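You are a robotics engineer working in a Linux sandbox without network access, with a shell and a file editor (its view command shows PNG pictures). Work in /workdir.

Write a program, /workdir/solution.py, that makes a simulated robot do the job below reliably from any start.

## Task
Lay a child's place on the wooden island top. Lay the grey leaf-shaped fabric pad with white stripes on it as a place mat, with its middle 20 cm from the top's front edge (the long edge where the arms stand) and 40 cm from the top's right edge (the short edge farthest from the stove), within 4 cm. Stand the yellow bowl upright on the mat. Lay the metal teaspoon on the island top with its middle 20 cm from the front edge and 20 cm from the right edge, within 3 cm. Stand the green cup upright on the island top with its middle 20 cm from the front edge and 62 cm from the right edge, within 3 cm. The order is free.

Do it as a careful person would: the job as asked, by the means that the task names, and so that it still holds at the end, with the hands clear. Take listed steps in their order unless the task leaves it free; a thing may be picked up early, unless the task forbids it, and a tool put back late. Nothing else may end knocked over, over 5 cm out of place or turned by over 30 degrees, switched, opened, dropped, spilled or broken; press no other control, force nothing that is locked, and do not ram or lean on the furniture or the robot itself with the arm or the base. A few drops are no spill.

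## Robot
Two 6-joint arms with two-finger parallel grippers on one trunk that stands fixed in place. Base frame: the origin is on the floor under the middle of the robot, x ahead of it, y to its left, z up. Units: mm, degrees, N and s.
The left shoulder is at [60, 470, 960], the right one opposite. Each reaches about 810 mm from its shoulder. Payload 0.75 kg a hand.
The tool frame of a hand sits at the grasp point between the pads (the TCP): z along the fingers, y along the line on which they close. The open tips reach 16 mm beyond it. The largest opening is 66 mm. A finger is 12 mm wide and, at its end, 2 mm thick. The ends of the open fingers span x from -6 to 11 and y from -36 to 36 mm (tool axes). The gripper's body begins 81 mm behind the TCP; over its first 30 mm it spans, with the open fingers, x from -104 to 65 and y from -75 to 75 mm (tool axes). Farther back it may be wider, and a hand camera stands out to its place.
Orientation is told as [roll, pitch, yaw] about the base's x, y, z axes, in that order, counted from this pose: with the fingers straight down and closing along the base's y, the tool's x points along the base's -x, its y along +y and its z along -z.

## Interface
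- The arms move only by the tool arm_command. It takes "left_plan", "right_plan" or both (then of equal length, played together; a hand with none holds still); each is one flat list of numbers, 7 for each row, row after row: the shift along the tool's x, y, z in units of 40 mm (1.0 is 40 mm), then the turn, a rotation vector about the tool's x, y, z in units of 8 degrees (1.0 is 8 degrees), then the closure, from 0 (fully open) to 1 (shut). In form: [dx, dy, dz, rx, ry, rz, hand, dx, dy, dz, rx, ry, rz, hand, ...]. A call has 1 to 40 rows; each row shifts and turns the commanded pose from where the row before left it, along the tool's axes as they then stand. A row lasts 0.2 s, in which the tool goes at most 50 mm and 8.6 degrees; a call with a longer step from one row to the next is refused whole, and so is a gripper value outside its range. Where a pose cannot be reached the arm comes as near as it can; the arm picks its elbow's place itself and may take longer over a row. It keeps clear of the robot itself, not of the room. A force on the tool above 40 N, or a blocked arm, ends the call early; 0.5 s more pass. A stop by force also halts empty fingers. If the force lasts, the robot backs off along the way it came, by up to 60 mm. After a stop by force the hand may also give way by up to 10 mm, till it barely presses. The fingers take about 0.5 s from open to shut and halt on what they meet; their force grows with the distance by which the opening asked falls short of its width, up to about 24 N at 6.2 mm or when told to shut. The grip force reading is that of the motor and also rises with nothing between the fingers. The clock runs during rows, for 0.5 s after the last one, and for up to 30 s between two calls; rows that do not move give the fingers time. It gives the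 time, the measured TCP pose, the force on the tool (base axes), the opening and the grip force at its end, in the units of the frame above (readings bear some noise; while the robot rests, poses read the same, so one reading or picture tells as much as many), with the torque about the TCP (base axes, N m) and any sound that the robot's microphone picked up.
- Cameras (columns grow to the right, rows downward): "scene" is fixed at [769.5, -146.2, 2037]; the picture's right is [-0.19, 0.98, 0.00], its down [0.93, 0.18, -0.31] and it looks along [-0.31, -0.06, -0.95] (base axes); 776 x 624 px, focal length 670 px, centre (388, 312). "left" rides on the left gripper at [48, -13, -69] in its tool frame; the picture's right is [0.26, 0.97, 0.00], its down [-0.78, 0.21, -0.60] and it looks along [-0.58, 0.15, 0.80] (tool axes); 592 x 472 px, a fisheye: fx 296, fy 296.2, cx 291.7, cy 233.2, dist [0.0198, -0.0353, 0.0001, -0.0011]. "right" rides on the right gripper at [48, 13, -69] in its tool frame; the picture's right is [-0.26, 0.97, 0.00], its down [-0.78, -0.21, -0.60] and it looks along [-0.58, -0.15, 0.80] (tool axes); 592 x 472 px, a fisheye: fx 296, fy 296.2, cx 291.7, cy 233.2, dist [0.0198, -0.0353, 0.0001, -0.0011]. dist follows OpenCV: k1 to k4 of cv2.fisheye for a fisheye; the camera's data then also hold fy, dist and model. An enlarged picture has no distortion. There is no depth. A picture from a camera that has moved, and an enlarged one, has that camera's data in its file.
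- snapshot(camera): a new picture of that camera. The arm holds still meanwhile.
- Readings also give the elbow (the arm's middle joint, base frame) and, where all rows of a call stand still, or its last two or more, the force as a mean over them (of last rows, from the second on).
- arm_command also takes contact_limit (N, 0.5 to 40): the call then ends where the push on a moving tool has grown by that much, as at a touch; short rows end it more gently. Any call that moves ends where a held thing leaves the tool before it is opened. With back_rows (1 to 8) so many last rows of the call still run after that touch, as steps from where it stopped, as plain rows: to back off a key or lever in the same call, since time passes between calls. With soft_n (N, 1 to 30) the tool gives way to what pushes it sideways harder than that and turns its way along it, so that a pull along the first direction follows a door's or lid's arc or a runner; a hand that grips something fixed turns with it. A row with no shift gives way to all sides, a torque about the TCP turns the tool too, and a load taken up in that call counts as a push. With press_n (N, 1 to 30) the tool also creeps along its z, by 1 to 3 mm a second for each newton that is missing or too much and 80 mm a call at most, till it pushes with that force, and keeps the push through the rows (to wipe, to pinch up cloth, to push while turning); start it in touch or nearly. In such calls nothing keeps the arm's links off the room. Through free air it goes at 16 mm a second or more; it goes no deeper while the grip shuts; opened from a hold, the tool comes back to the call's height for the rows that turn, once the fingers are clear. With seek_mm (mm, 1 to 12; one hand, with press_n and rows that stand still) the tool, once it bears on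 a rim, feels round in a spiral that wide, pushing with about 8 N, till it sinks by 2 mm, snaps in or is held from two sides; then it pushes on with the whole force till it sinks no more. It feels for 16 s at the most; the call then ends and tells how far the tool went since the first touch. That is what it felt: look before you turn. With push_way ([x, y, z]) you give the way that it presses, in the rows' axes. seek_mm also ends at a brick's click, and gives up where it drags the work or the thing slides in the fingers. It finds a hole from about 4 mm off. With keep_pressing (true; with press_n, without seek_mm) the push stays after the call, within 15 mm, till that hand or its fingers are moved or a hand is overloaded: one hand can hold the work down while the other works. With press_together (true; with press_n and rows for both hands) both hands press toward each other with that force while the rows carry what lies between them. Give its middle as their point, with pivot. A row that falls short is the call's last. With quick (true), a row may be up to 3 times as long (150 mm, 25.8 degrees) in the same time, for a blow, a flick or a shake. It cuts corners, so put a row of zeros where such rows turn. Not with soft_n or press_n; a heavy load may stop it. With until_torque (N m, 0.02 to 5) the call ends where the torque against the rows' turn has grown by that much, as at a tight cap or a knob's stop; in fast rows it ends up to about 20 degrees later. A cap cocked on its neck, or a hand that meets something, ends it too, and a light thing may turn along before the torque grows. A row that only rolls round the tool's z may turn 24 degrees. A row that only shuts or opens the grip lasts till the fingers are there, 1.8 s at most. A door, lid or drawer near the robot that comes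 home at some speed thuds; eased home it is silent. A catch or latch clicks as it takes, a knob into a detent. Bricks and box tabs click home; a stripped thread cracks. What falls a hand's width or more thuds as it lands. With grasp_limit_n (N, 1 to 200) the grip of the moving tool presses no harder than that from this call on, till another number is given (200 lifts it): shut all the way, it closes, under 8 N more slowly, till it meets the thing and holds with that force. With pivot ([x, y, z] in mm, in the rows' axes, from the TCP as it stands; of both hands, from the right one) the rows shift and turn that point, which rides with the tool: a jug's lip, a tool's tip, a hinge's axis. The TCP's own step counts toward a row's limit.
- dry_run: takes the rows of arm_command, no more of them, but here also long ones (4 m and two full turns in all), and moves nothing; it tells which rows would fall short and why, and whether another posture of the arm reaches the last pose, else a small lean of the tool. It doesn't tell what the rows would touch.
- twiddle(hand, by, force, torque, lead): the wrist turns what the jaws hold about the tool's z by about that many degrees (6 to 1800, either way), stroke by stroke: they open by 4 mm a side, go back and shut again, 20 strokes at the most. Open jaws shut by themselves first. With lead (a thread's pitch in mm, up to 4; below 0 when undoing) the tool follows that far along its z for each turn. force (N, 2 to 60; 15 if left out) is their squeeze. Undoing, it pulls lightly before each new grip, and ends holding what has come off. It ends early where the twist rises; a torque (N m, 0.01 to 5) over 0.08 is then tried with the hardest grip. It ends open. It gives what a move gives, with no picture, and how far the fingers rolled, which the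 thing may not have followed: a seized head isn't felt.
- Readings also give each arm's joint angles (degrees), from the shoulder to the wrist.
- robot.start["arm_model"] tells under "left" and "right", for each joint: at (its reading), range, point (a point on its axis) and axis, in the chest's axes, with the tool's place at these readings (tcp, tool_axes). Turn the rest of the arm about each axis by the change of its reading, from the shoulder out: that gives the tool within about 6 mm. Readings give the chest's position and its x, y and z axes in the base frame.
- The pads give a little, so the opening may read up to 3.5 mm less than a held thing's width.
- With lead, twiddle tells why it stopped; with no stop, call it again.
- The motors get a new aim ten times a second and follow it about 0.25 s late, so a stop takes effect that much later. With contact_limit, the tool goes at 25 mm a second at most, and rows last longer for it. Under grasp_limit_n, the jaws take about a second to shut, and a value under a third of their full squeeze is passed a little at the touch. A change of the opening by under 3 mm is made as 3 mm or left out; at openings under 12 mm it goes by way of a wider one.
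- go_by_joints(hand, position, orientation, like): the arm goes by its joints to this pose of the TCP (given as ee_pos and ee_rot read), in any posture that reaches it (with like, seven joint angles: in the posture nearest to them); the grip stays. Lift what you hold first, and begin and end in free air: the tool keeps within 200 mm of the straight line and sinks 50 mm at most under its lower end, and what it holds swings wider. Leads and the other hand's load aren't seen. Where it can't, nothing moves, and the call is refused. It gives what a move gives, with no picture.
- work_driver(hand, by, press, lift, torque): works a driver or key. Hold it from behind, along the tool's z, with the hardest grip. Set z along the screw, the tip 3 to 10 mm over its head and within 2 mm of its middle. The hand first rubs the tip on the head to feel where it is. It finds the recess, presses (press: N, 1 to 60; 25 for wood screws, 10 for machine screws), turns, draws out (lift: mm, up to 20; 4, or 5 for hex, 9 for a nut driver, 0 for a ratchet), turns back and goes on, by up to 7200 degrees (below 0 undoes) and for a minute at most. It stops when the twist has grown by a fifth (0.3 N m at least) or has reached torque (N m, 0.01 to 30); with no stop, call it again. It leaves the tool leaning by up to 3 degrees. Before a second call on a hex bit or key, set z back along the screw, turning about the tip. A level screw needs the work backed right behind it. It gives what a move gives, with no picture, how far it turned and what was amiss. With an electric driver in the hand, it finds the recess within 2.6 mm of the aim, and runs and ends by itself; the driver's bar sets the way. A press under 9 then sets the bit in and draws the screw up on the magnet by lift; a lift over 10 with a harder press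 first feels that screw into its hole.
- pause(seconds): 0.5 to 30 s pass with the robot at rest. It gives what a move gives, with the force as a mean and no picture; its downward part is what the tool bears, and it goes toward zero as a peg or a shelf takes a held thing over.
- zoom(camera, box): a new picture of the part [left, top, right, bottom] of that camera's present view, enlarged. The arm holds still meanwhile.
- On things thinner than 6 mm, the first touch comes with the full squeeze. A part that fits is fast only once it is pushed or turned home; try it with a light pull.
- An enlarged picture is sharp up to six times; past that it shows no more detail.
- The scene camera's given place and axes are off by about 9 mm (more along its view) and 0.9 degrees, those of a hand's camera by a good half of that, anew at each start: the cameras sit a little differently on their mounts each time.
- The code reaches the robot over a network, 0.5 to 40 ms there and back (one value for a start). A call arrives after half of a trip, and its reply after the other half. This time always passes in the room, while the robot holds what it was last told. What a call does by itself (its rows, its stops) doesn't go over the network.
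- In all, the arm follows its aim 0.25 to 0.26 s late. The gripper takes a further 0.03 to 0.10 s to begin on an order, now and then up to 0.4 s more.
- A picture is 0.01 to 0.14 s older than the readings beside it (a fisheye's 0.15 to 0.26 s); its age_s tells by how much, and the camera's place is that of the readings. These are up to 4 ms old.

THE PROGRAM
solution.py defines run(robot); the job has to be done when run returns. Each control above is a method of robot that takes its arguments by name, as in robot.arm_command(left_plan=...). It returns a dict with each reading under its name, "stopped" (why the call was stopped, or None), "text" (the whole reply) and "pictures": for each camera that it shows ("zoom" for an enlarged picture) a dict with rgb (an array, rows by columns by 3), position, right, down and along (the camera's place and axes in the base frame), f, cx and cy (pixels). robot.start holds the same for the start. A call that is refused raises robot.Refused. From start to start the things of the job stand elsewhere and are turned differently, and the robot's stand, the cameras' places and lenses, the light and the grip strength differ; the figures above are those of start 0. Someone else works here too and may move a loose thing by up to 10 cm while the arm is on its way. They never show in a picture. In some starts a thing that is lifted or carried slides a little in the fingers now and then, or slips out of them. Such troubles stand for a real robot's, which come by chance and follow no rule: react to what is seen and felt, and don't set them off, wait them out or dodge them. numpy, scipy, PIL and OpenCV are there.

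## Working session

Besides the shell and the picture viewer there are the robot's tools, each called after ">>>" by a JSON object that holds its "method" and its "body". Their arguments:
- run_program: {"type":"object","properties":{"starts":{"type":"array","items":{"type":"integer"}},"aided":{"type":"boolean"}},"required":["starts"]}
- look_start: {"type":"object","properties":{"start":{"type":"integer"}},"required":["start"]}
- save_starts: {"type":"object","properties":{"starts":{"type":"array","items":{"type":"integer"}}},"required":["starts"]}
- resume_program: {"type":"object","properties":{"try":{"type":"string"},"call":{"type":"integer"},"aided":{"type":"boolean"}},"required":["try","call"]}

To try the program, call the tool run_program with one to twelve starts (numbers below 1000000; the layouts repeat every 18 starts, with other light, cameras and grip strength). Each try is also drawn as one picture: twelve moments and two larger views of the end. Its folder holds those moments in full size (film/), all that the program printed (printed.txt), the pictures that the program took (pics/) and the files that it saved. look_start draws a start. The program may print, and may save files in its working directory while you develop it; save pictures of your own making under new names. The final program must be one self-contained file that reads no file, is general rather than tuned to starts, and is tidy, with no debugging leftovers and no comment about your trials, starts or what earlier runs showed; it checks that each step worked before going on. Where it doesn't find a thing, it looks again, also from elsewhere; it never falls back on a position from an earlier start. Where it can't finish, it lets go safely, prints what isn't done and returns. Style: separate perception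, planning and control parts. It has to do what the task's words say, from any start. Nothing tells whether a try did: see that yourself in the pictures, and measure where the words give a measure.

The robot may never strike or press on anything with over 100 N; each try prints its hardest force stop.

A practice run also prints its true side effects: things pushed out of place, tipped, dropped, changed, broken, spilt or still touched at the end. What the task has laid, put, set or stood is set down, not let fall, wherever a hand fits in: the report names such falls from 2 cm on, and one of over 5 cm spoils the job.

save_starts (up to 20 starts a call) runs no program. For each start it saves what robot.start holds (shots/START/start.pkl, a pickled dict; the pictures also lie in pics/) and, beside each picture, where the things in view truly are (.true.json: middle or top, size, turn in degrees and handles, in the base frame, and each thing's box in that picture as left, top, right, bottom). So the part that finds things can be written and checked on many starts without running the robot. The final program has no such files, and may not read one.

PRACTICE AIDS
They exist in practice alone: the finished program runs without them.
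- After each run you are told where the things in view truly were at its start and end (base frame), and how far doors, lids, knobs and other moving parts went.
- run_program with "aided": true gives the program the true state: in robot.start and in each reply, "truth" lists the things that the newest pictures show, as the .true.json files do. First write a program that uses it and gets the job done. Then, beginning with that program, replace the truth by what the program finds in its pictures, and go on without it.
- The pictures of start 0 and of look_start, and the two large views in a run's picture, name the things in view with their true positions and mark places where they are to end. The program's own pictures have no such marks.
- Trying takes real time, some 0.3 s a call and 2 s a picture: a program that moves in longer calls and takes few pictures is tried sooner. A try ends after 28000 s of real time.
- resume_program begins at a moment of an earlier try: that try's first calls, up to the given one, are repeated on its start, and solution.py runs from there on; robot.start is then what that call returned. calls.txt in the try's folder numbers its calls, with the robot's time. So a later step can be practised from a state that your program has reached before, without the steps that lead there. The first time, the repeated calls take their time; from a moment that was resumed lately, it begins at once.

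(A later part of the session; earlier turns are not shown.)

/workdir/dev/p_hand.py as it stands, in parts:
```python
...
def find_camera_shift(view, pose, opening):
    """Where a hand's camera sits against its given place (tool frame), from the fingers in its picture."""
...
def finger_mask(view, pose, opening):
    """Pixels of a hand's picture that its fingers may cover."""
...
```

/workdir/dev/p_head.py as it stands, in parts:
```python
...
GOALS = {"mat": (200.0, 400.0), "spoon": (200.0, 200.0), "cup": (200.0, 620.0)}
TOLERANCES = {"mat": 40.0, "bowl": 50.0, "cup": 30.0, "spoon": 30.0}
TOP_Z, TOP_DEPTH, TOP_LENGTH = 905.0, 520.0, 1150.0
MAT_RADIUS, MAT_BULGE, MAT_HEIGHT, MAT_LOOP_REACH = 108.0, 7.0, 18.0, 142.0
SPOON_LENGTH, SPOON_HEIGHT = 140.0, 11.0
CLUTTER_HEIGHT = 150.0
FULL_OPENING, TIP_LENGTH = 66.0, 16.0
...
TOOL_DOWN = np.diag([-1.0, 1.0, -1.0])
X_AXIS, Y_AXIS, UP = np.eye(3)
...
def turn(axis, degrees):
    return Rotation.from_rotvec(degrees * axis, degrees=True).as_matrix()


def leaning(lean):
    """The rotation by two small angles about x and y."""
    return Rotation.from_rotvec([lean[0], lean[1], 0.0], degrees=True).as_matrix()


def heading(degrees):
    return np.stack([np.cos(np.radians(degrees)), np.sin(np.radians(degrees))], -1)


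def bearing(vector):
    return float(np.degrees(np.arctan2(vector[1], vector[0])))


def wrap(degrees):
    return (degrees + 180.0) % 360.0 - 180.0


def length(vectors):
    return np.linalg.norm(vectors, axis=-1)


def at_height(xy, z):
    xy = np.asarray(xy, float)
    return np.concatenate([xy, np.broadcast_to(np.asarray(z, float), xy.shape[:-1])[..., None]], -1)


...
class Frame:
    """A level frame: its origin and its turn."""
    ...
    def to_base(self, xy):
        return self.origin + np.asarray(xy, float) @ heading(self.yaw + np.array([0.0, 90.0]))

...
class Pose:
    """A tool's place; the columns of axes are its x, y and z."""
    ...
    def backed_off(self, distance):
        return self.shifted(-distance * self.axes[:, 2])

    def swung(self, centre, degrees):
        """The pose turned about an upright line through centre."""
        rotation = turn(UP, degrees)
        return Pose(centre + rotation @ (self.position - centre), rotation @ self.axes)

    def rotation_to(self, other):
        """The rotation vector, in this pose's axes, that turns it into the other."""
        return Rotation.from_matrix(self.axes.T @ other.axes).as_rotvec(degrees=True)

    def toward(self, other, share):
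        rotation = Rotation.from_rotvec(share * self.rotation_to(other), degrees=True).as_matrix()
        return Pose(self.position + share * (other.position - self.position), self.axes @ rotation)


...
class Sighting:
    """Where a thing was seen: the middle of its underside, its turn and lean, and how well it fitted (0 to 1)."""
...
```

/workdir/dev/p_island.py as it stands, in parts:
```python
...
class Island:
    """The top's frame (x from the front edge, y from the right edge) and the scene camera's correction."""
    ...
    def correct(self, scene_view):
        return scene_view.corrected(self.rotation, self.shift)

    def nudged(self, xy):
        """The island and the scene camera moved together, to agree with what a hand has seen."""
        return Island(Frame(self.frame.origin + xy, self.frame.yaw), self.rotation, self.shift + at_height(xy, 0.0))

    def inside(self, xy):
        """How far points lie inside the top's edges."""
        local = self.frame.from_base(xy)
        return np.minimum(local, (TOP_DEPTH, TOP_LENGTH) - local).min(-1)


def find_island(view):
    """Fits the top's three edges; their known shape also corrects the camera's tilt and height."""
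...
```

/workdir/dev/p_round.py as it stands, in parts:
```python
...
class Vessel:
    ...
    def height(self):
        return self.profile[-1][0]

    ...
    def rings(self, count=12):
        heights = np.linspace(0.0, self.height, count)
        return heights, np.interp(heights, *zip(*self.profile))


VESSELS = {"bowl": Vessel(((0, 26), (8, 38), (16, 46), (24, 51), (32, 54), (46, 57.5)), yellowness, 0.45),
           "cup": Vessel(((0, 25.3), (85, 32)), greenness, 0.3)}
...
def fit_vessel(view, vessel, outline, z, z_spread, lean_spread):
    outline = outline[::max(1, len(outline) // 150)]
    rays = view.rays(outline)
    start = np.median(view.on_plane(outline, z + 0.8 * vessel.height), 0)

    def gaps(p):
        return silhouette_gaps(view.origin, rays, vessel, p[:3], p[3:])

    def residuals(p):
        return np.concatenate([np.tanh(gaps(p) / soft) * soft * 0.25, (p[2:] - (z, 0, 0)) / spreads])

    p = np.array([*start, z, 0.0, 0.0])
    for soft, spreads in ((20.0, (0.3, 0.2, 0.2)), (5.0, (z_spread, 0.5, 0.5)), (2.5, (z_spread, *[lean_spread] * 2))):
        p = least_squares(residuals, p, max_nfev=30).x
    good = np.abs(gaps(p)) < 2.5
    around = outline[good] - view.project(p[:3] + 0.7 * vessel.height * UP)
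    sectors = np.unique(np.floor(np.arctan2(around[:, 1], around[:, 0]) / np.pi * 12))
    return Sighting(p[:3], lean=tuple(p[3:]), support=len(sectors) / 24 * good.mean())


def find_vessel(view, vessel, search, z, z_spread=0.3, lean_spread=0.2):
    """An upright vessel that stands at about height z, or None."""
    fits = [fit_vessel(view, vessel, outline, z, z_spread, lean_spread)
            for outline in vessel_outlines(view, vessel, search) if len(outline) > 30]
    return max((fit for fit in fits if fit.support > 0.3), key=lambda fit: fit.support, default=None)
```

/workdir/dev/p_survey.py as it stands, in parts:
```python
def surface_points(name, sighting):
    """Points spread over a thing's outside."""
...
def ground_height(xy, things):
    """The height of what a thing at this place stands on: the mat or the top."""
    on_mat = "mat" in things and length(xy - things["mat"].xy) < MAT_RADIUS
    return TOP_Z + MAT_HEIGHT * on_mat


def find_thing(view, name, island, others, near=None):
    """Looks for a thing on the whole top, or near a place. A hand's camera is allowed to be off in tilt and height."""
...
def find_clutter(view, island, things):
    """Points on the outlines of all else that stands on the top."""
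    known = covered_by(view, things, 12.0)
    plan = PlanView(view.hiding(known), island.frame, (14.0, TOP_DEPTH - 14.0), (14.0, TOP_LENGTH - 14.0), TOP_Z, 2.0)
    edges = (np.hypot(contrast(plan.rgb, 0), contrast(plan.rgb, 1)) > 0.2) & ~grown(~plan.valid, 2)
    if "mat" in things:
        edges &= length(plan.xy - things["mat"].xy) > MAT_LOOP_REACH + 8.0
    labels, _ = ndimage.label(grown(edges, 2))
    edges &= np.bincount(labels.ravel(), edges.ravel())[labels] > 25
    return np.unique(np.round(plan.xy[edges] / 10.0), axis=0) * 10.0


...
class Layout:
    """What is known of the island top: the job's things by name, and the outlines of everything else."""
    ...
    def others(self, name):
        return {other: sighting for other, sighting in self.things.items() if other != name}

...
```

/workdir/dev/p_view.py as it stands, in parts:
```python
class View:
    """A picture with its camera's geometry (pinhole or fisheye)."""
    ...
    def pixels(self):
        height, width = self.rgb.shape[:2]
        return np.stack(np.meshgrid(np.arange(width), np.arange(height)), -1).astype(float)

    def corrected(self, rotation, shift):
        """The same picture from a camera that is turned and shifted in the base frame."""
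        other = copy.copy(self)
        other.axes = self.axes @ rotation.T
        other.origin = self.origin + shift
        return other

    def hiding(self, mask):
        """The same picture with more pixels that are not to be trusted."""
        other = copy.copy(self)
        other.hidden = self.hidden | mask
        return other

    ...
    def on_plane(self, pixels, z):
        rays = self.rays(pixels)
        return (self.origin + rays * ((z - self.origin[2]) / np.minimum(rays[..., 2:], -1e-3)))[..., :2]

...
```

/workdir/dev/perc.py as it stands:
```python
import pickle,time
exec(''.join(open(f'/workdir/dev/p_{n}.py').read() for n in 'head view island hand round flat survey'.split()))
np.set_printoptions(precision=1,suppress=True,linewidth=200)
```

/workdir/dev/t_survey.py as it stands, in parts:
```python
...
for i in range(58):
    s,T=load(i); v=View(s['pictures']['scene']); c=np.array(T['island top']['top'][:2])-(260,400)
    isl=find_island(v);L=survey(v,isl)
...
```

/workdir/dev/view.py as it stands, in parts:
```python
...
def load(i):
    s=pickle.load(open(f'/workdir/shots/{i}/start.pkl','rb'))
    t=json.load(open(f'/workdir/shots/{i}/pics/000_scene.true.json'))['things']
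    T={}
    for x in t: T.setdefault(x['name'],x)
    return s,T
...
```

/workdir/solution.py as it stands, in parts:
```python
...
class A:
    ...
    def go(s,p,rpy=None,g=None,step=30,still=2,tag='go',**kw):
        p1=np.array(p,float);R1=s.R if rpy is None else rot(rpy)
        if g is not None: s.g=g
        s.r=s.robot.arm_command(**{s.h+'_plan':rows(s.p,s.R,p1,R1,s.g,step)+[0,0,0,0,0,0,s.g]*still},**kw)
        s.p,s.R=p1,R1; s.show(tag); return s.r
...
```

View /workdir/tmp/s.png

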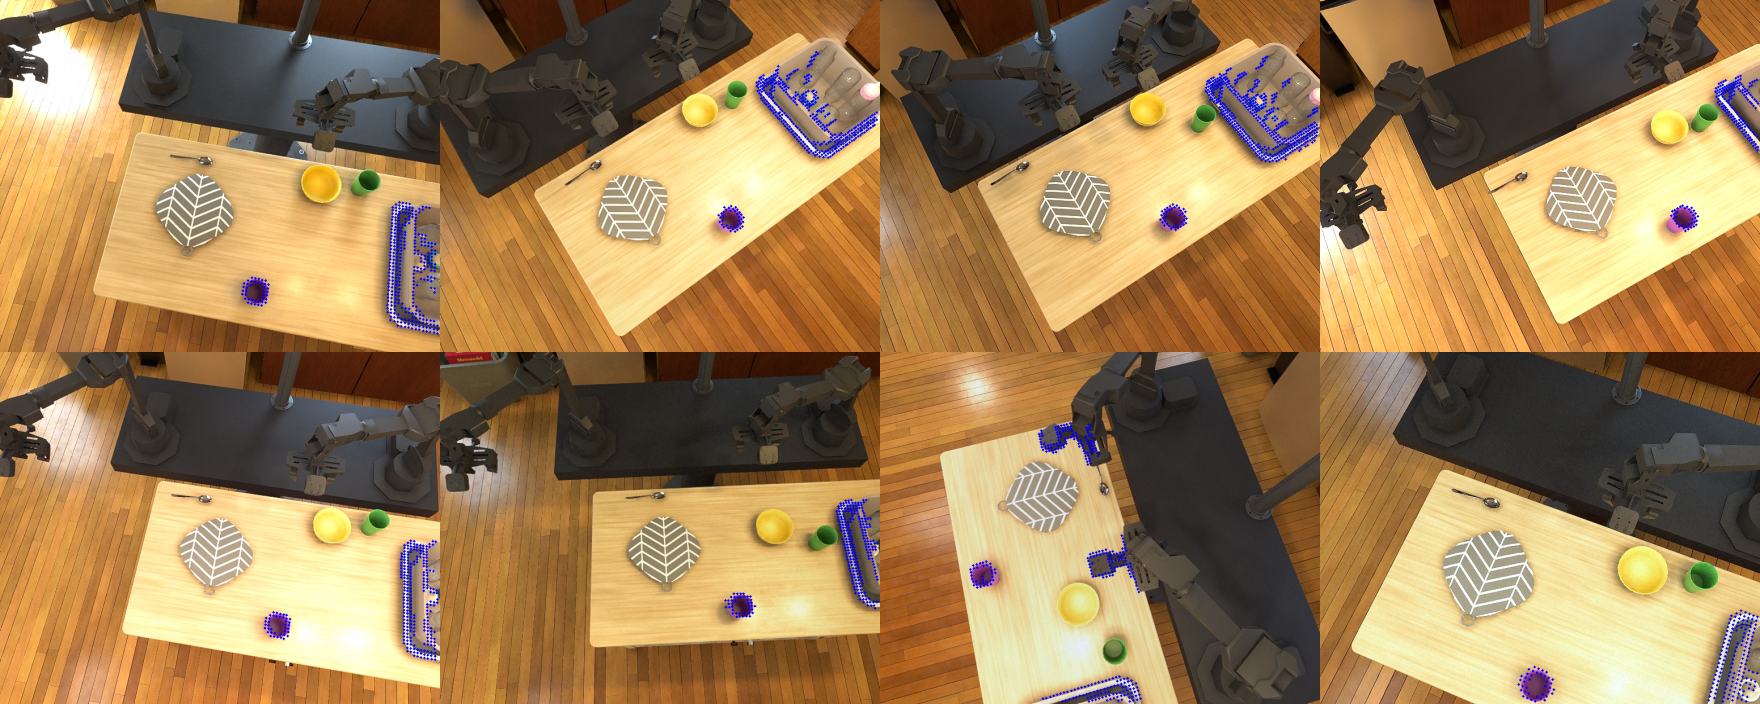

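```bash
cd /workdir/dev; sed -i 's/((0, 26), (8, 38), (16, 46), (24, 51), (32, 54), (46, 57.5))/((0, 26.5), (8, 39), (16, 47), (24, 52), (32, 55), (46, 58.5))/; s/good = np.abs(gaps(p)) < 2.5/good = np.abs(gaps(p)) < 3.0/' p_round.py; sed -i 's/contrast(plan.rgb, 1)) > 0.2)/contrast(plan.rgb, 1)) > 0.14)/' p_survey.py
cat > p_plan.py <<'EOF'

# ======================================================================== Planning

TRAVEL_Z = TOP_Z + CLUTTER_HEIGHT + 45.0
HIGH_LOOK, LOW_LOOK = 110.0, 52.0
LEAST_CLEARANCE = 6.0


@dataclass(frozen=True)
class Hold:
    """How a thing is taken: the wall's slope, the TCP's depth under the rim, the opening, and the carrying height."""
    slope: float
    depth: float
    opening: float
    lift: float


HOLDS = {"bowl": Hold(17.0, 7.0, 34.0, 14.0), "cup": Hold(4.5, 9.0, 30.0, 15.0), "spoon": Hold(0.0, 0.0, 30.0, 16.0)}


class Kinematics:
    """What one arm can reach, from the link lengths in the robot's arm model."""

    def __init__(self, start, side):
        model = start["arm_model"][side]
        shoulder, elbow, wrist = (np.array(model["point"][joint]) for joint in (1, 3, 5))
        self.side = side
        self.shoulder = np.array(start["chest position"]) + shoulder @ np.array(start["chest axes"])
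        self.upper, self.fore = length(elbow - shoulder), length(wrist - elbow)
        self.hand = length(np.array(model["tcp"]) - wrist)

    def wrist(self, pose):
        return pose.backed_off(self.hand).position - self.shoulder

    def posture(self, pose):
        """The reach to spare, the wrist's bend and the hand's roll at a pose."""
        wrist = self.wrist(pose)
        span, radius = length(wrist), length(wrist[:2])
        outward = at_height(wrist[:2] / radius, 0.0)
        cosine = (self.fore ** 2 + span ** 2 - self.upper ** 2) / (2.0 * self.fore * span)
        slope = np.arctan2(radius, wrist[2]) + np.arccos(min(cosine, 1.0))
        forearm = np.sin(slope) * outward + np.cos(slope) * UP
        x, y, z = pose.axes.T
        hinge = np.cross(forearm, z)
        bend = np.degrees(np.arctan2(length(hinge), forearm @ z))
        return self.upper + self.fore - span, bend, np.degrees(np.arctan2(hinge @ x, hinge @ y))

    def strain(self, pose):
        """A cost that grows toward the arm's limits and is infinite beyond them."""
        spare, bend, roll = self.posture(pose)
        if spare < 10.0 or not 20.0 < bend < 122.0 or abs(roll) > 165.0 or length(self.wrist(pose)[:2]) < 150.0:
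            return np.inf
        return 0.02 * max(60.0 - spare, 0.0) ** 2 + 0.02 * abs(roll) + 0.3 * max(abs(roll) - 130.0, 0.0)

    def _unfold(self, pose):
        """A pose as the arm's bearing, the wrist's radius and height, and the tool's lean and spin in the arm's plane."""
        wrist = self.wrist(pose)
        local = turn(UP, -bearing(wrist)) @ pose.axes @ TOOL_DOWN
        axis = np.cross(UP, local[:, 2])
        lean = axis[:2] * np.degrees(np.arccos(np.clip(local[2, 2], -1.0, 1.0))) / max(length(axis), 1e-9)
        return np.array([bearing(wrist), length(wrist[:2]), wrist[2], *lean, bearing((leaning(lean).T @ local)[:, 0])])

    def _fold(self, azimuth, radius, height, lean_x, lean_y, spin):
        axes = turn(UP, azimuth) @ leaning((lean_x, lean_y)) @ turn(UP, spin) @ TOOL_DOWN
        return Pose(self.shoulder + at_height(radius * heading(azimuth), height) + self.hand * axes[:, 2], axes)

    def swing(self, start, end):
        """A path round the shoulder that keeps the hand's roll within its range."""
        return [self._fold(*values) for values in np.linspace(self._unfold(start), self._unfold(end), 13)[1:]]

    def overhead(self, pose):
        """The pose at travelling height, drawn toward the shoulder as far as the arm needs."""
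        raised = pose.shifted(max(TRAVEL_Z - pose.position[2], 0.0) * UP)
        inward = -at_height(heading(bearing(self.wrist(raised))), 0.0)
        while self.posture(raised)[0] < 30.0 and length(self.wrist(raised)[:2]) > 200.0:
            raised = raised.shifted(5.0 * inward)
        return raised

    def park(self):
        """A pose over the robot's own stand, out of the scene camera's view of the island."""
        return self._fold(-np.sign(self.shoulder[1]) * 72.0, 260.0, TRAVEL_Z + 20.0 + self.hand - self.shoulder[2], 0, 0, 0)


def obstacle_points(layout, name):
    """Points on everything but the named thing."""
    columns = [at_height(layout.clutter, TOP_Z + share * CLUTTER_HEIGHT) for share in (0.05, 0.5, 1.0)]
    return np.concatenate(columns + [surface_points(*other) for other in layout.others(name).items()])


def hand_clearance(pose, opening, points):
    """The least gap between points and the fingers, the gripper's body or its camera."""
    local = (points - pose.position) @ pose.axes
    x, y, z = local[length(local) < 260.0].T
    flank = np.minimum(2.0 + 0.9 * (TIP_LENGTH - z), 45.0)
    fingers = np.max([np.abs(x) - 18.0, 0.75 * (np.abs(y) - opening / 2 - flank), z - TIP_LENGTH], 0)
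    body = np.max([-104.0 - x, x - 65.0, np.abs(y) - 75.0, z + 81.0], 0)
    camera = length(np.stack([x - 48.0, y, z + 69.0], -1)) - 28.0
    return np.min([fingers, body, camera], initial=100.0)


def thing_clearance(name, sighting, points):
    """The least gap, seen from above, between a thing and the points that are as high as some part of it."""
    local = (points - sighting.foot) @ turn(UP, sighting.yaw)
    local = local[local[:, 2] > 0.0]
    if name in VESSELS:
        gaps = length(local[:, :2]) - np.interp(local[:, 2], *VESSELS[name].rings())
    elif name == "mat":
        gaps = length(local[:, :2]) - MAT_RADIUS - MAT_BULGE
    else:
        gaps = np.hypot(np.maximum(np.abs(local[:, 0]) - SPOON_LENGTH / 2 + 14.0, 0.0), local[:, 1]) - 14.0
    return np.min(gaps, initial=100.0)


def crowding(clearance):
    """A cost that grows as a gap narrows and is infinite when it is too narrow."""
    return np.inf if clearance < LEAST_CLEARANCE else 0.03 * max(35.0 - clearance, 0.0) ** 2


def grasp_pose(name, thing, around, flip, lean):
    """The TCP on a vessel's rim at a bearing from its middle, or on the spoon's neck; lean is about the closing line."""
    if name == "spoon":
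        axes = turn(UP, thing.yaw + flip) @ turn(Y_AXIS, lean) @ TOOL_DOWN
        return Pose(thing.foot, axes).backed_off(TIP_LENGTH)
    vessel, hold = VESSELS[name], HOLDS[name]
    wall = turn(UP, around - 90.0) @ turn(X_AXIS, -hold.slope)
    rim = thing.foot + at_height((vessel.radius - 1.5) * heading(around), vessel.height)
    return Pose(rim - hold.depth * wall[:, 2], wall @ turn(Y_AXIS, lean) @ turn(UP, flip) @ TOOL_DOWN)


def routes(start, end):
    """The straight way between two places, then ways round a corner that lies ever farther to one side."""
    shares = np.linspace(0.0, 1.0, 13)[:, None]
    sideways = heading(bearing(end - start) + 90.0)
    for detour in (0.0, 40.0, -40.0, 80.0, -80.0, 130.0, -130.0):
        yield start + shares * (end - start) + detour * sideways * (1.0 - np.abs(2.0 * shares - 1.0))


@dataclass(frozen=True)
class Move:
    """One thing's move by one arm: the TCP where it takes hold, along the way, and where it lets go."""
    name: str
    side: str
    opening: float
    grasp: Pose
    path: list
    release: Pose

    def shifted(self, shift):
        return replace(self, grasp=self.grasp.shifted(shift), release=self.release.shifted(shift),
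                       path=[pose.shifted(shift) for pose in self.path])


def access_cost(arm, pose, opening, points):
    """The cost of coming down to a pose, or of leaving it."""
    strain = max(arm.strain(pose), arm.strain(pose.shifted(30.0 * UP)), arm.strain(pose.backed_off(LOW_LOOK)))
    if np.isinf(strain):
        return strain
    low = pose.backed_off(LOW_LOOK)
    high = arm.overhead(pose.backed_off(HIGH_LOOK))
    gaps = [hand_clearance(pose, opening, points), hand_clearance(low, FULL_OPENING, points),
            hand_clearance(low.toward(high, 0.5), FULL_OPENING, points)]
    return strain + crowding(min(gaps))


def standing_up(points, ground):
    """The points that rise above a mat lying under or beside the hand."""
    return points[points[:, 2] > ground + 1.0]


def carry_path(arm, layout, name, grasp, goal, swing, points):
    """The TCP's way with the thing held level just above what it crosses, or None if there is no free one."""
    thing, hold = layout.things[name], HOLDS[name]
    for route in routes(thing.xy, goal.xy):
        lift = TOP_Z + hold.lift
        if name in VESSELS and "mat" in layout.things:
            gap = length(route - layout.things["mat"].xy).min() - MAT_RADIUS - MAT_BULGE
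            lift += MAT_HEIGHT * (gap < VESSELS[name].radius)
        path = []
        for xy, angle in zip(route, np.linspace(0.0, swing, len(route))):
            carried = Sighting(at_height(xy, lift), thing.yaw + angle)
            pose = grasp.swung(thing.foot, angle).shifted(carried.foot - thing.foot)
            least = min(thing_clearance(name, thing, points), LEAST_CLEARANCE) - 1.0
            if (thing_clearance(name, carried, points) < least or np.isinf(arm.strain(pose))
                    or hand_clearance(pose, 0.0, points) < LEAST_CLEARANCE
                    or layout.island.inside(xy) < min(layout.island.inside(thing.xy), 40.0) - 1.0
                    or (path and abs(arm.posture(pose)[2] - arm.posture(path[-1])[2]) > 90.0)):
                break
            path.append(pose)
        else:
            return path
    return None


def plan_carry(arms, layout, name, goal):
    """The easiest way to pick a thing up and set it down at the goal, or None."""
    thing, hold = layout.things[name], HOLDS[name]
    points = obstacle_points(layout, name)
    tall = standing_up(points, TOP_Z + MAT_HEIGHT)
    if name == "spoon":
        pairs = [(0.0, wrap(goal.yaw - thing.yaw) + extra) for extra in (0.0, 180.0, -180.0)]
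    else:
        pairs = list(itertools.product(np.arange(0.0, 360.0, 15.0), np.arange(-180.0, 181.0, 15.0)))
    options = []
    for arm, flip, lean in itertools.product(arms, (0.0, 180.0), (0.0, 13.0, -13.0, 26.0, -26.0)):
        taking, leaving = {}, {}
        for around, swing in pairs:
            if around not in taking:
                grasp = grasp_pose(name, thing, around, flip, lean)
                taking[around] = grasp, access_cost(arm, grasp, hold.opening, points if name == "spoon" else tall)
            grasp, cost = taking[around]
            if np.isinf(cost):
                continue
            end = (around + swing) % 360.0
            if end not in leaving:
                release = grasp.swung(thing.foot, swing).shifted(goal.foot - thing.foot)
                leaving[end] = release, access_cost(arm, release, hold.opening, tall)
            release, more = leaving[end]
            cost += more + 0.35 * abs(lean) + 0.04 * abs(swing)
            if name == "spoon":
                cost += 0.1 * abs(wrap(thing.yaw + swing - goal.yaw))
            if np.isfinite(cost):
                options.append((cost, arm, grasp, swing, release))
    for _, arm, grasp, swing, release in sorted(options, key=lambda option: option[0])[:60]:
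        path = carry_path(arm, layout, name, grasp, goal, swing, points)
        if path:
            return Move(name, arm.side, hold.opening, grasp, path, release)
    return None


def riding_on_mat(layout):
    return [name for name, seen in layout.others("mat").items() if ground_height(seen.xy, layout.things) > TOP_Z]


def without(layout, names):
    return replace(layout, things={name: seen for name, seen in layout.things.items() if name not in names})


def plan_slide(arms, layout, goal):
    """The easiest way to slide the mat to the goal under two fingertips, or None."""
    mat = layout.things["mat"]
    points = obstacle_points(without(layout, riding_on_mat(layout)), "mat")
    least = min(thing_clearance("mat", mat, points), LEAST_CLEARANCE) - 1.0
    route = next((route for route in routes(mat.xy, goal.xy)
                  if all(thing_clearance("mat", Sighting(at_height(xy, TOP_Z)), points) > least
                         and layout.island.inside(xy) > min(layout.island.inside(mat.xy), MAT_RADIUS) - 1.0
                         for xy in route)), None)
    if route is None:
        return None
    tall, fixed = (standing_up(p, TOP_Z + MAT_HEIGHT) for p in (obstacle_points(layout, "mat"), points))
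    options = []
    for arm in arms:
        outward = bearing(at_height(route.mean(0), 0.0) - arm.shoulder)
        for inset, lean in itertools.product((0.0, 25.0, 50.0), (0.0, 10.0, 20.0, 30.0)):
            axes = turn(UP, outward) @ turn(Y_AXIS, -lean) @ TOOL_DOWN
            path = [Pose(at_height(xy - inset * heading(outward), TOP_Z + MAT_HEIGHT), axes).backed_off(TIP_LENGTH)
                    for xy in route]
            cost = access_cost(arm, path[0], FULL_OPENING, tall) + access_cost(arm, path[-1], FULL_OPENING, fixed)
            cost += max(crowding(hand_clearance(pose, FULL_OPENING, fixed)) for pose in path)
            options.append((cost + 0.1 * inset + 0.2 * lean, Move("mat", arm.side, FULL_OPENING, path[0], path, path[-1])))
    cost, move = min(options, key=lambda option: option[0])
    return move if np.isfinite(cost) else None


def goal_of(layout, name):
    """Where a thing is to end. The spoon's handle points to the front edge."""
    frame = layout.island.frame
    if name == "bowl":
        return Sighting(layout.things["mat"].foot + MAT_HEIGHT * UP)
    return Sighting(at_height(frame.to_base(GOALS[name]), TOP_Z), frame.yaw)


def distance_to_goal(layout, name):
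    """How far a thing is from its goal; infinite if that can't be told."""
    if name not in layout.things or (name == "bowl" and "mat" not in layout.things):
        return np.inf
    return float(length(layout.things[name].xy - goal_of(layout, name).xy))


def plan_move(arms, layout, name, goal):
    """A move to the goal, or to a free place so near that it still counts."""
    points = obstacle_points(layout, name)
    near = [0.4 * TOLERANCES[name] * at_height(heading(angle), 0.0) for angle in np.arange(0.0, 360.0, 45.0)]
    goals = [replace(goal, foot=goal.foot + shift) for shift in near]
    roomiest = max(goals, key=lambda other: thing_clearance(name, other, points))
    for target in (goal, roomiest):
        if name == "mat":
            move = plan_slide(arms, layout, target)
        else:
            free = thing_clearance(name, target, points) > LEAST_CLEARANCE
            move = plan_carry(arms, layout, name, target) if free else None
        if move:
            return move
    return None


def plan_aside(arms, layout, name, blocked):
    """A move that puts a thing down nearby, out of the blocked thing's way and off every goal."""
    frame, thing = layout.island.frame, layout.things[name]
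    lane = np.linspace(layout.things[blocked].xy, goal_of(layout, blocked).xy, 8)
    reserved = [surface_points(blocked, Sighting(at_height(xy, TOP_Z + 1.0))) for xy in lane]
    reserved += [surface_points(other, goal_of(layout, other)) for other in GOALS if other != name]
    points = np.concatenate(reserved + [obstacle_points(layout, name)])
    mats = [frame.to_base(GOALS["mat"])] + [seen.xy for other, seen in layout.things.items() if other == "mat"]
    spots = frame.to_base(list(itertools.product(np.arange(75.0, 400.0, 25.0), np.arange(80.0, 900.0, 25.0))))
    places = (replace(thing, foot=at_height(xy, TOP_Z)) for xy in sorted(spots, key=lambda xy: length(xy - thing.xy))
              if length(xy - thing.xy) > 30.0 and length(xy - mats).min() > MAT_RADIUS)
    free = (place for place in places if thing_clearance(name, place, points) > 25.0)
    return next(filter(None, (plan_carry(arms, layout, name, place) for place in itertools.islice(free, 6))), None)


def next_move(arms, layout, pending):
    """The next move for the things not yet in place: straight to a goal if one can, else clearing the way."""
    ready = [name for name in pending if name in layout.things and np.isfinite(distance_to_goal(layout, name))
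             and not (name == "bowl" and "mat" in pending)]
    for name in ready:
        move = plan_move(arms, layout, name, goal_of(layout, name))
        if move:
            return move
    for name in ready:
        for blocker in HOLDS:
            if blocker == name or blocker not in layout.things:
                continue
            if plan_move(arms, without(layout, [blocker]), name, goal_of(layout, name)):
                move = plan_aside(arms, layout, blocker, name)
                if move:
                    return move
    return None

EOF
cat > p_ctrl.py <<'EOF'

# ======================================================================== Control

class Setback(Exception):
    """A move can't go on as planned."""


class Arm:
    """One arm. Its joints are soft, so it keeps the commanded pose (aim) apart from the measured one (pose)."""

    def __init__(self, robot, side):
        self.robot, self.side = robot, side
        self.kinematics = Kinematics(robot.start, side)
        self.closure = 0.0
        self.camera_shift = None
        self._read(robot.start)
        self.aim = self.pose
        self._calibrate(View(robot.start["pictures"][side]))

    def _read(self, reply):
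        rotation = Rotation.from_euler("xyz", reply[f"{self.side}_ee_rot"], degrees=True).as_matrix()
        self.pose = Pose(np.array(reply[f"{self.side}_ee_pos"], float), rotation @ TOOL_DOWN)
        self.opening = reply[f"{self.side}_gripper_width"]

    def _calibrate(self, view):
        if self.camera_shift is None and self.opening > FULL_OPENING - 2.0:
            self.camera_shift = find_camera_shift(view, self.pose, self.opening)

    def _send(self, rows):
        plan = [float(value) for row in rows for value in (*row, self.closure)]
        try:
            reply = self.robot.arm_command(**{f"{self.side}_plan": plan})
        except self.robot.Refused as refusal:
            raise Setback(f"the {self.side} arm refused a move: {refusal}") from refusal
        self._read(reply)
        if reply["stopped"]:
            self.aim = self.pose
            raise Setback(f"the {self.side} arm {reply['stopped']}")

    def follow(self, waypoints, step, rest=2):
        """Commands the aim through waypoints at up to step mm a row, gently at both ends."""
        poses = [self.aim, *waypoints]
        efforts = [max(length(b.position - a.position) / step, length(a.rotation_to(b)) / min(0.4 * step, 7.0), 1e-6)
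                   for a, b in zip(poses, poses[1:])]
        marks = np.concatenate([[0.0], np.cumsum(efforts)])
        count = int(np.ceil(marks[-1])) + 2 * (marks[-1] > 1.5)
        pace = np.minimum(np.minimum(np.arange(count), np.arange(count)[::-1]) + 1.0, 3.0)
        rows, here = [], self.aim
        for index in np.interp(marks[-1] * np.cumsum(pace) / pace.sum(), marks, np.arange(len(poses))):
            k = min(int(index), len(poses) - 2)
            there = poses[k].toward(poses[k + 1], index - k)
            rows.append([*(here.axes.T @ (there.position - here.position) / 40.0), *(here.rotation_to(there) / 8.0)])
            here = there
        rows += [[0.0] * 6] * rest
        for first in range(0, len(rows), 40):
            self._send(rows[first:first + 40])
        self.aim = poses[-1]

    def nudge(self, shift, step=8.0):
        self.follow([self.aim.shifted(shift)], step)

    def settle(self, position, tolerance, tries=3):
        """Makes up for the joints' give until the TCP is at the position."""
        for _ in range(tries):
            miss = position - self.pose.position
            if length(miss) < tolerance:
                return
            self.nudge(miss)
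        if length(position - self.pose.position) > tolerance + 12.0:
            raise Setback(f"the {self.side} hand doesn't get to where it should")

    def touch_down(self, lowest_z, stride=2.5):
        """Goes on down in short steps, after a move downward, till the hand stays behind its aim. Tells if it did."""
        lag = self.pose.position[2] - self.aim.position[2]
        while self.pose.position[2] > lowest_z:
            self.follow([self.aim.shifted(-stride * UP)], stride, rest=1)
            now = self.pose.position[2] - self.aim.position[2]
            if now > lag + 1.2 * stride:
                return True
            lag = min(lag, now)
        return False

    def grip(self, opening):
        self.closure = 1.0 - opening / FULL_OPENING
        self._send([[0.0] * 6])
        self._send([[0.0] * 6])

    def look(self):
        """A picture from the hand's camera, placed by the fingers it shows and with those hidden."""
        view = View(self.robot.snapshot(camera=self.side)["pictures"][self.side])
        self._calibrate(view)
        if self.camera_shift is not None:
            view = view.corrected(np.eye(3), self.pose.axes @ self.camera_shift)
        return view.hiding(finger_mask(view, self.pose, self.opening))

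    def travel(self, pose):
        """Goes to a pose at travelling height, round the shoulder."""
        self.follow(self.kinematics.swing(self.aim, pose), 32.0)

    def withdraw(self):
        """Draws the fingers back along their length, rises to travelling height and parks."""
        if self.aim.position[2] < TRAVEL_Z - 20.0:
            low = self.aim.backed_off(LOW_LOOK)
            self.follow([low], 12.0, rest=0)
            self.follow([self.kinematics.overhead(low.backed_off(HIGH_LOOK - LOW_LOOK))], 25.0, rest=0)
        self.closure = 0.0
        self.travel(self.kinematics.park())


class Job:
    """Surveys the island, carries out the planner's moves and checks what they did."""

    MOST_ROUNDS, MOST_TRIES = 20, 7

    def __init__(self, robot):
        self.robot = robot
        self.arms = {side: Arm(robot, side) for side in ("left", "right")}
        self.layout = None
        self.slack = 50.0
        self.tries, self.placings = Counter(), Counter()

    # ---- looking

    def scene(self):
        return View(self.robot.snapshot(camera="scene")["pictures"]["scene"])

    def survey(self):
        """Brings the layout up to date; what one picture doesn't show is sought in another, then by the hands."""
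        for _ in range(3):
            view = self.scene()
            island = self.layout.island if self.layout else find_island(view)
            if island:
                self.layout = survey(view, island)
                if len(self.layout.things) == len(TOLERANCES):
                    return
        if self.layout:
            for name in TOLERANCES:
                if name not in self.layout.things:
                    self.search(name)

    def search(self, name):
        """Looks for a thing from above the top with the hands' cameras."""
        island, things = self.layout.island, self.layout.things
        for side, along in (("left", 720.0), ("left", 520.0), ("right", 340.0), ("right", 140.0)):
            arm, found = self.arms[side], None
            spot = island.frame.to_base((120.0, along))
            for _ in range(2):
                arm.travel(arm.kinematics.overhead(Pose(at_height(spot, TRAVEL_Z), TOOL_DOWN)))
                found = find_thing(arm.look(), name, island, things, spot)
                if not found:
                    break
                spot = found.xy - (50.0, 0.0)
            arm.withdraw()
            if found:
                ground = TOP_Z if name == "mat" else ground_height(found.xy, things)
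                things[name] = Sighting(at_height(found.xy, ground), found.yaw, support=found.support)
                return

    def sight(self, arm, name):
        """The thing as the hand's camera sees it, near where it should be."""
        layout = self.layout
        for _ in range(2):
            seen = find_thing(arm.look(), name, layout.island, layout.others(name), layout.things[name].xy)
            if seen:
                return seen
        raise Setback(f"the {arm.side} hand doesn't see the {name}")

    def check_in_place(self, name, seen, slack):
        planned = self.layout.things[name]
        if length(seen.xy - planned.xy) > slack or abs(wrap(seen.yaw - planned.yaw)) > 12.0:
            raise Setback(f"the {name} isn't where it was")

    def align(self, arm, move):
        """Shifts the move, and the layout with it, onto the thing as the hand sees it from close by."""
        planned, seen = self.layout.things[move.name], self.sight(arm, move.name)
        self.check_in_place(move.name, seen, self.slack)
        drift = seen.foot + leaning(seen.lean) @ (move.grasp.position - planned.foot) - move.grasp.position
        drift[2] = np.clip(drift[2], -5.0, 5.0)
        self.layout = self.layout.nudged(drift[:2])
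        self.slack = 20.0
        return move.shifted(drift)

    def mat_from_scene(self):
        """The mat as the scene camera sees it past the arm."""
        layout = self.layout
        seen = find_thing(layout.island.correct(self.scene()), "mat", layout.island, {}, layout.things["mat"].xy)
        if not seen:
            raise Setback("the scene camera doesn't see the mat")
        return seen

    # ---- moving

    def approach(self, arm, move):
        """Comes down over the thing in two stages, looking at each; returns the move as corrected."""
        high = arm.kinematics.overhead(move.grasp.backed_off(HIGH_LOOK))
        arm.travel(high)
        self.check_in_place(move.name, self.sight(arm, move.name), self.slack + 25.0)
        arm.follow([move.grasp.backed_off(LOW_LOOK)], 20.0)
        if move.name == "mat":
            self.check_in_place("mat", self.mat_from_scene(), 12.0)
        move = self.align(arm, move)
        low = move.grasp.backed_off(LOW_LOOK)
        if length(low.position - arm.pose.position) > 15.0:
            arm.follow([low], 12.0)
            move = self.align(arm, move)
        return move

    def lower(self, arm, pose, margin=10.0):
        """Brings the TCP down till something bears it, at about the pose's height. Tells if something did."""
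        miss = pose.position + margin * UP - arm.pose.position
        arm.nudge(at_height(miss[:2], min(miss[2], -3.0)), 6.0)
        return arm.touch_down(pose.position[2] - 12.0)

    def slide_mat(self, arm, move):
        arm.follow([move.grasp.shifted(25.0 * UP)], 12.0)
        if not self.lower(arm, move.grasp):
            raise Setback("the fingers don't meet the mat")
        self.check_in_place("mat", self.mat_from_scene(), 12.0)
        press = arm.aim.position - move.grasp.position - 1.5 * UP
        arm.follow([pose.shifted(press) for pose in move.path], 10.0)
        arm.nudge(25.0 * UP)

    def take(self, arm, move):
        arm.grip(move.opening)
        above = move.grasp.backed_off(LOW_LOOK - 18.0)
        arm.follow([above], 10.0)
        arm.settle(above.position, 3.0)
        if move.name == "spoon":
            if not self.lower(arm, move.grasp):
                raise Setback("the fingers don't meet the top")
            arm.nudge(4.0 * UP)
        else:
            arm.nudge(move.grasp.position - arm.pose.position)
            arm.settle(move.grasp.position, 2.5)
        arm.grip(0.0)

    def check_held(self, arm, name, expected_foot):
        """Makes sure that the thing is in the fingers; tells how far it hangs below where it should."""
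        if name == "spoon":
            if arm.opening < 1.0:
                raise Setback("the spoon isn't in the fingers")
            return 0.0
        view = arm.look()
        near = length(view.on_plane(view.pixels(), TOP_Z) - expected_foot[:2]) < 300.0
        seen = find_vessel(view, VESSELS[name], near, expected_foot[2], 12.0, 8.0)
        print("HELD", name, expected_foot, seen, arm.opening)
        return 0.0

    def carry(self, arm, move):
        self.take(arm, move)
        start = arm.pose
        foot_in_hand = move.grasp.axes.T @ (self.layout.things[move.name].foot - move.grasp.position)
        try:
            arm.nudge((move.path[0].position[2] - move.grasp.position[2] + 8.0) * UP, 6.0)
            taken = start.position - move.grasp.position
            arm.settle(move.path[0].position + taken, 4.0)
            self.check_held(arm, move.name, arm.pose.position + arm.aim.axes @ foot_in_hand)
            give = (arm.aim.position[2] - move.path[0].position[2]) * UP
            arm.follow([pose.shifted(give) for pose in move.path[1:]], 10.0)
            self.check_held(arm, move.name, arm.pose.position + arm.aim.axes @ foot_in_hand)
            if not self.lower(arm, move.release.shifted(taken[2] * UP), 6.0):
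                raise Setback(f"nothing bears the {move.name}")
        finally:
            arm.grip(move.opening)

    def execute(self, move):
        arm = self.arms[move.side]
        self.tries[move.name] += 1
        try:
            move = self.approach(arm, move)
            if move.name == "mat":
                self.slide_mat(arm, move)
            else:
                self.carry(arm, move)
            self.placings[move.name] += 1
        except Setback as setback:
            print(f"Starting over with the {move.name}: {setback}.")
            self.slack += 8.0
        arm.withdraw()

    # ---- the job as a whole

    def pending(self):
        """The things that are still to be moved; one that was put right twice may stay anywhere well within bounds."""
        return [name for name, tolerance in TOLERANCES.items() if self.tries[name] < self.MOST_TRIES
                and distance_to_goal(self.layout, name) > tolerance * (0.5 if self.placings[name] < 2 else 0.75)]

    def run(self):
        for arm in self.arms.values():
            arm.withdraw()
        self.survey()
        for _ in range(self.MOST_ROUNDS):
            move = self.layout and next_move([arm.kinematics for arm in self.arms.values()], self.layout, self.pending())
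            if not move:
                break
            self.execute(move)
            self.survey()

    def report(self):
        if not self.layout:
            print("Not done: the island's edges weren't found, so nothing was moved.")
            return
        for name, tolerance in TOLERANCES.items():
            distance = distance_to_goal(self.layout, name)
            if np.isinf(distance):
                print(f"Not done: the {name} wasn't seen in its place.")
            else:
                print(f"{'Done' if distance < tolerance else 'Not done'}: the {name} is {distance:.0f} mm from its goal.")


def run(robot):
    job = Job(robot)
    try:
        job.run()
    except Setback as setback:
        print(f"Giving up: {setback}.")
    job.report()
EOF
cat > dbg.py <<'EOF'


# ---- dev only
import pickle as _pk
np.set_printoptions(precision=1,suppress=True,linewidth=200)
_run=run
_PICS=[]
class _Proxy:
    def __init__(s,r): s._r=r; s.start=r.start; s.Refused=r.Refused; s.n=0; s.truth=None
    def __getattr__(s,k):
        f=getattr(s._r,k)
        def g(**kw):
            s.n+=1; r=f(**kw)
            if k=='arm_command':
                h=list(kw)[0].split('_')[0]; import sys
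                fr=sys._getframe(1); names=[]
                while fr and len(names)<6: names.append(fr.f_code.co_name); fr=fr.f_back
                print(f"  .{s.n} t{r['time_s']} {h[0]} {'<'.join(n for n in names if n not in('_send','follow','execute','run'))} n{len(kw[h+'_plan'])//7} {r[h+'_ee_pos']} {r[h+'_ee_rot']} F{r[h+'_force']} w{r[h+'_gripper_width']} g{r[h+'_finger_force']}",r['stopped'] or '',*[f'{a}={b}' for a,b in r.items() if 'sound' in a or 'hear' in a])
            elif r.get('truth'):
                t={x['name']+str(i):(x.get('centre'),x.get('tilt'),x['yaw']) for i,x in enumerate(r['truth']) if x['name'] in('pot holder','toddler bowl','toddler cup','teaspoon')}
                print(f'  .{s.n} {k} {kw} truth',*[f'{a[:-1].split()[-1]}{b}' for a,b in t.items()])
            else: print(f'  .{s.n} {k} {kw}')
            return r
        return g
def _wrap(obj,name,fmt):
    f=getattr(obj,name) if not isinstance(obj,dict) else obj[name]
    def g(*a,**k):
        r=f(*a,**k); m=fmt(a,r)
        if m: print(m)
        return r
    if isinstance(obj,dict): obj[name]=g
    else: setattr(obj,name,g)
def _s(x): return x and f'{x.foot} yaw{x.yaw:.0f} lean{np.array(x.lean)} sup{x.support:.2f}'
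_wrap(globals(),'find_thing',lambda a,r:f"  see {a[1]} {'hand' if a[0].dist is not None else 'scene'} {_s(r)}")
_wrap(globals(),'next_move',lambda a,r:r and f"MOVE {r.name} {r.side} grasp {r.grasp.position} z{r.grasp.axes[:,2]*10} release {r.release.position} z{r.release.axes[:,2]*10} post {[np.round(k.posture(p)) for k in a[0] if k.side==r.side for p in (r.grasp,r.release)]}")
_look=Arm.look
def _look2(self):
    v=_look(self); _PICS.append((self.robot.n,self.side,self.pose.position,self.pose.axes,self.opening,v.origin,v.axes)); _pk.dump(_PICS,open('looks.pkl','wb')); return v
Arm.look=_look2
def run(robot): _run(_Proxy(robot))
EOF
cat > build.sh <<'EOF'
#!/bin/bash
cd /workdir/dev
cat p_head.py p_view.py p_island.py p_hand.py p_round.py p_flat.py p_survey.py p_plan.py p_ctrl.py > ../solution.py
[ "$1" = final ] || cat dbg.py >> ../solution.py
python3 -m py_compile ../solution.py
EOF
chmod +x build.sh; ./build.sh
sed -i 's/flat survey/flat survey plan ctrl/' perc.py
cat > t_plan.py <<'EOF'
exec(open('perc.py').read())
from view import load
TN={'mat':'pot holder','bowl':'toddler bowl','cup':'toddler cup','spoon':'teaspoon'}
def layout_of(i):
    s,T=load(i);c=np.array(T['island top']['top'][:2])-(260,400)
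    cl=CL[5]-(300,-440)+c
    th={n:Sighting(at_height(np.array(T[TN[n]]['centre'][:2])-((13,0) if n=='mat' else 0),TOP_Z),90. if n=='spoon' else 0.) for n in TN}
    return [Kinematics(s,h) for h in('left','right')],Layout(Island(Frame(c),np.eye(3),np.zeros(3)),th,cl[cl[:,0]>c[0]+60])
CL=pickle.load(open('clutter.pkl','rb'))
def simulate(arms,L,verbose=True):
    out=[]
    for k in range(9):
        pend=[n for n in TOLERANCES if distance_to_goal(L,n)>.5*TOLERANCES[n]]
        if not pend: return True,out
        t=time.time();m=next_move(arms,L,pend)
        if not m: return False,out+['STUCK '+str(pend)]
        th=L.things[m.name];R=m.release.axes@m.grasp.axes.T;a=[a for a in arms if a.side==m.side][0]
        pts=standing_up(obstacle_points(L,m.name),TOP_Z+MAT_HEIGHT)
        out.append(f"{m.name}/{m.side[0]} sp{a.posture(m.grasp)[0]:.0f},{a.posture(m.release)[0]:.0f} tilt{np.degrees(np.arccos(-m.grasp.axes[2,2])):.0f} sw{bearing(R[:,0]):.0f} cl{hand_clearance(m.grasp,m.opening,pts):.0f},{hand_clearance(m.release,m.opening,pts):.0f} {time.time()-t:.0f}s")
        L.things[m.name]=Sighting(m.release.position+R@(th.foot-m.grasp.position),th.yaw+(bearing(R[:,0]) if m.name=='spoon' else 0))
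    return False,out
if __name__=='__main__':
    s,_=load(0);k=Kinematics(s,'left');P=Pose(np.array(s['left_ee_pos']),Rotation.from_euler('xyz',s['left_ee_rot'],degrees=True).as_matrix()@TOOL_DOWN);print(k.posture(P),k.park(),k._fold(*k._unfold(P)).position)
    for i in range(18): print(i,*simulate(*layout_of(i))[1],sep=' | ')
EOF
python3 t_plan.py
```

```text
(np.float64(11.940371938935641), np.float64(114.33091045561399), np.float64(-61.83508238333361)) Pose(position=array([ 140.2,  222.6, 1120. ]), axes=array([[-0.3,  1. ,  0. ],
       [ 1. ,  0.3,  0. ],
       [ 0. ,  0. , -1. ]])) [ 287.4   43.1 1100.7]
0 | mat/r sp132,71 tilt20 sw0 cl100,85 0s | bowl/r sp57,114 tilt31 sw0 cl84,100 0s | cup/l sp215,68 tilt14 sw-15 cl46,98 0s | spoon/r sp219,104 tilt0 sw-90 cl47,61 0s
1 | mat/r sp147,76 tilt30 sw0 cl100,72 0s | bowl/l sp194,43 tilt31 sw-15 cl38,100 0s | cup/l sp83,73 tilt14 sw-30 cl50,72 0s | spoon/r sp224,84 tilt0 sw-90 cl64,61 0s
2 | mat/r sp137,69 tilt10 sw0 cl100,84 0s | bowl/l sp172,35 tilt31 sw-45 cl37,100 0s | cup/l sp245,81 tilt5 sw-0 cl51,95 0s | spoon/r sp270,147 tilt0 sw-90 cl100,61 0s
3 | mat/r sp151,72 tilt20 sw0 cl100,100 0s | bowl/l sp305,69 tilt31 sw0 cl44,87 0s | cup/l sp103,87 tilt5 sw0 cl43,82 0s | spoon/r sp315,125 tilt0 sw-90 cl100,61 0s
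4 | mat/r sp161,73 tilt30 sw-0 cl100,83 0s | bowl/l sp229,72 tilt17 sw-30 cl34,100 0s | cup/l sp225,95 tilt5 sw0 cl58,63 0s | spoon/r sp200,100 tilt0 sw-90 cl43,61 0s
5 | mat/r sp148,76 tilt30 sw0 cl100,96 0s | bowl/l sp235,43 tilt31 sw-45 cl41,100 0s | cup/l sp199,74 tilt5 sw-0 cl35,95 0s | spoon/r sp227,84 tilt0 sw-90 cl73,61 0s
6 | mat/r sp150,72 tilt20 sw0 cl100,74 0s | bowl/l sp225,69 tilt31 sw-30 cl39,100 0s | cup/l sp133,87 tilt5 sw-30 cl36,82 0s | spoon/r sp284,126 tilt0 sw-90 cl100,61 0s
7 | mat/r sp148,76 tilt30 sw0 cl100,82 0s | bowl/l sp247,43 tilt31 sw-15 cl39,100 0s | cup/l sp151,74 tilt5 sw-0 cl39,95 0s | spoon/r sp220,84 tilt0 sw-90 cl68,61 0s
8 | mat/r sp161,73 tilt30 sw0 cl100,87 0s | bowl/l sp209,72 tilt17 sw-45 cl46,100 0s | cup/l sp221,94 tilt5 sw0 cl56,63 0s | spoon/r sp270,99 tilt0 sw-90 cl100,61 0s
9 | mat/r sp151,72 tilt20 sw0 cl100,63 0s | bowl/l sp190,69 tilt31 sw-30 cl38,100 0s | cup/l sp178,87 tilt5 sw-30 cl38,82 0s | spoon/r sp234,125 tilt0 sw-90 cl45,61 0s
10 | mat/r sp160,73 tilt30 sw0 cl100,87 0s | bowl/l sp243,72 tilt17 sw-30 cl39,100 0s | cup/l sp249,105 tilt5 sw0 cl67,79 0s | spoon/r sp251,100 tilt0 sw-90 cl100,61 0s
11 | mat/r sp136,69 tilt10 sw0 cl100,90 0s | bowl/r sp69,132 tilt31 sw-0 cl100,100 0s | cup/l sp87,80 tilt5 sw-90 cl35,95 0s | spoon/r sp317,147 tilt0 sw-90 cl100,61 0s
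12 | mat/r sp151,72 tilt20 sw0 cl100,76 0s | bowl/l sp231,69 tilt31 sw-30 cl33,100 0s | cup/l sp166,87 tilt5 sw-30 cl40,82 0s | spoon/r sp222,125 tilt0 sw-90 cl34,61 0s
13 | mat/r sp131,71 tilt20 sw0 cl100,73 0s | bowl/r sp28,126 tilt31 sw-0 cl77,100 0s | cup/l sp227,68 tilt14 sw0 cl42,98 0s | spoon/r sp235,104 tilt0 sw-90 cl62,61 0s
14 | mat/r sp147,76 tilt30 sw0 cl100,100 0s | bowl/l sp246,43 tilt31 sw15 cl44,84 0s | cup/l sp75,84 tilt14 sw0 cl48,78 0s | spoon/r sp206,84 tilt0 sw-90 cl48,61 0s
15 | mat/r sp150,72 tilt20 sw0 cl100,81 0s | bowl/l sp178,69 tilt31 sw-60 cl43,100 0s | cup/l sp233,87 tilt5 sw0 cl63,82 0s | spoon/r sp268,126 tilt0 sw-90 cl100,61 0s
16 | mat/r sp161,73 tilt30 sw0 cl100,80 0s | bowl/l sp241,72 tilt17 sw-15 cl38,100 0s | cup/l sp178,95 tilt5 sw-0 cl41,63 0s | spoon/r sp228,100 tilt0 sw-90 cl65,61 0s
17 | mat/r sp151,72 tilt20 sw0 cl100,83 0s | bowl/l sp212,69 tilt31 sw-45 cl43,100 0s | cup/l sp207,87 tilt5 sw-15 cl37,82 0s | spoon/r sp196,125 tilt0 sw-90 cl33,61 0s
```

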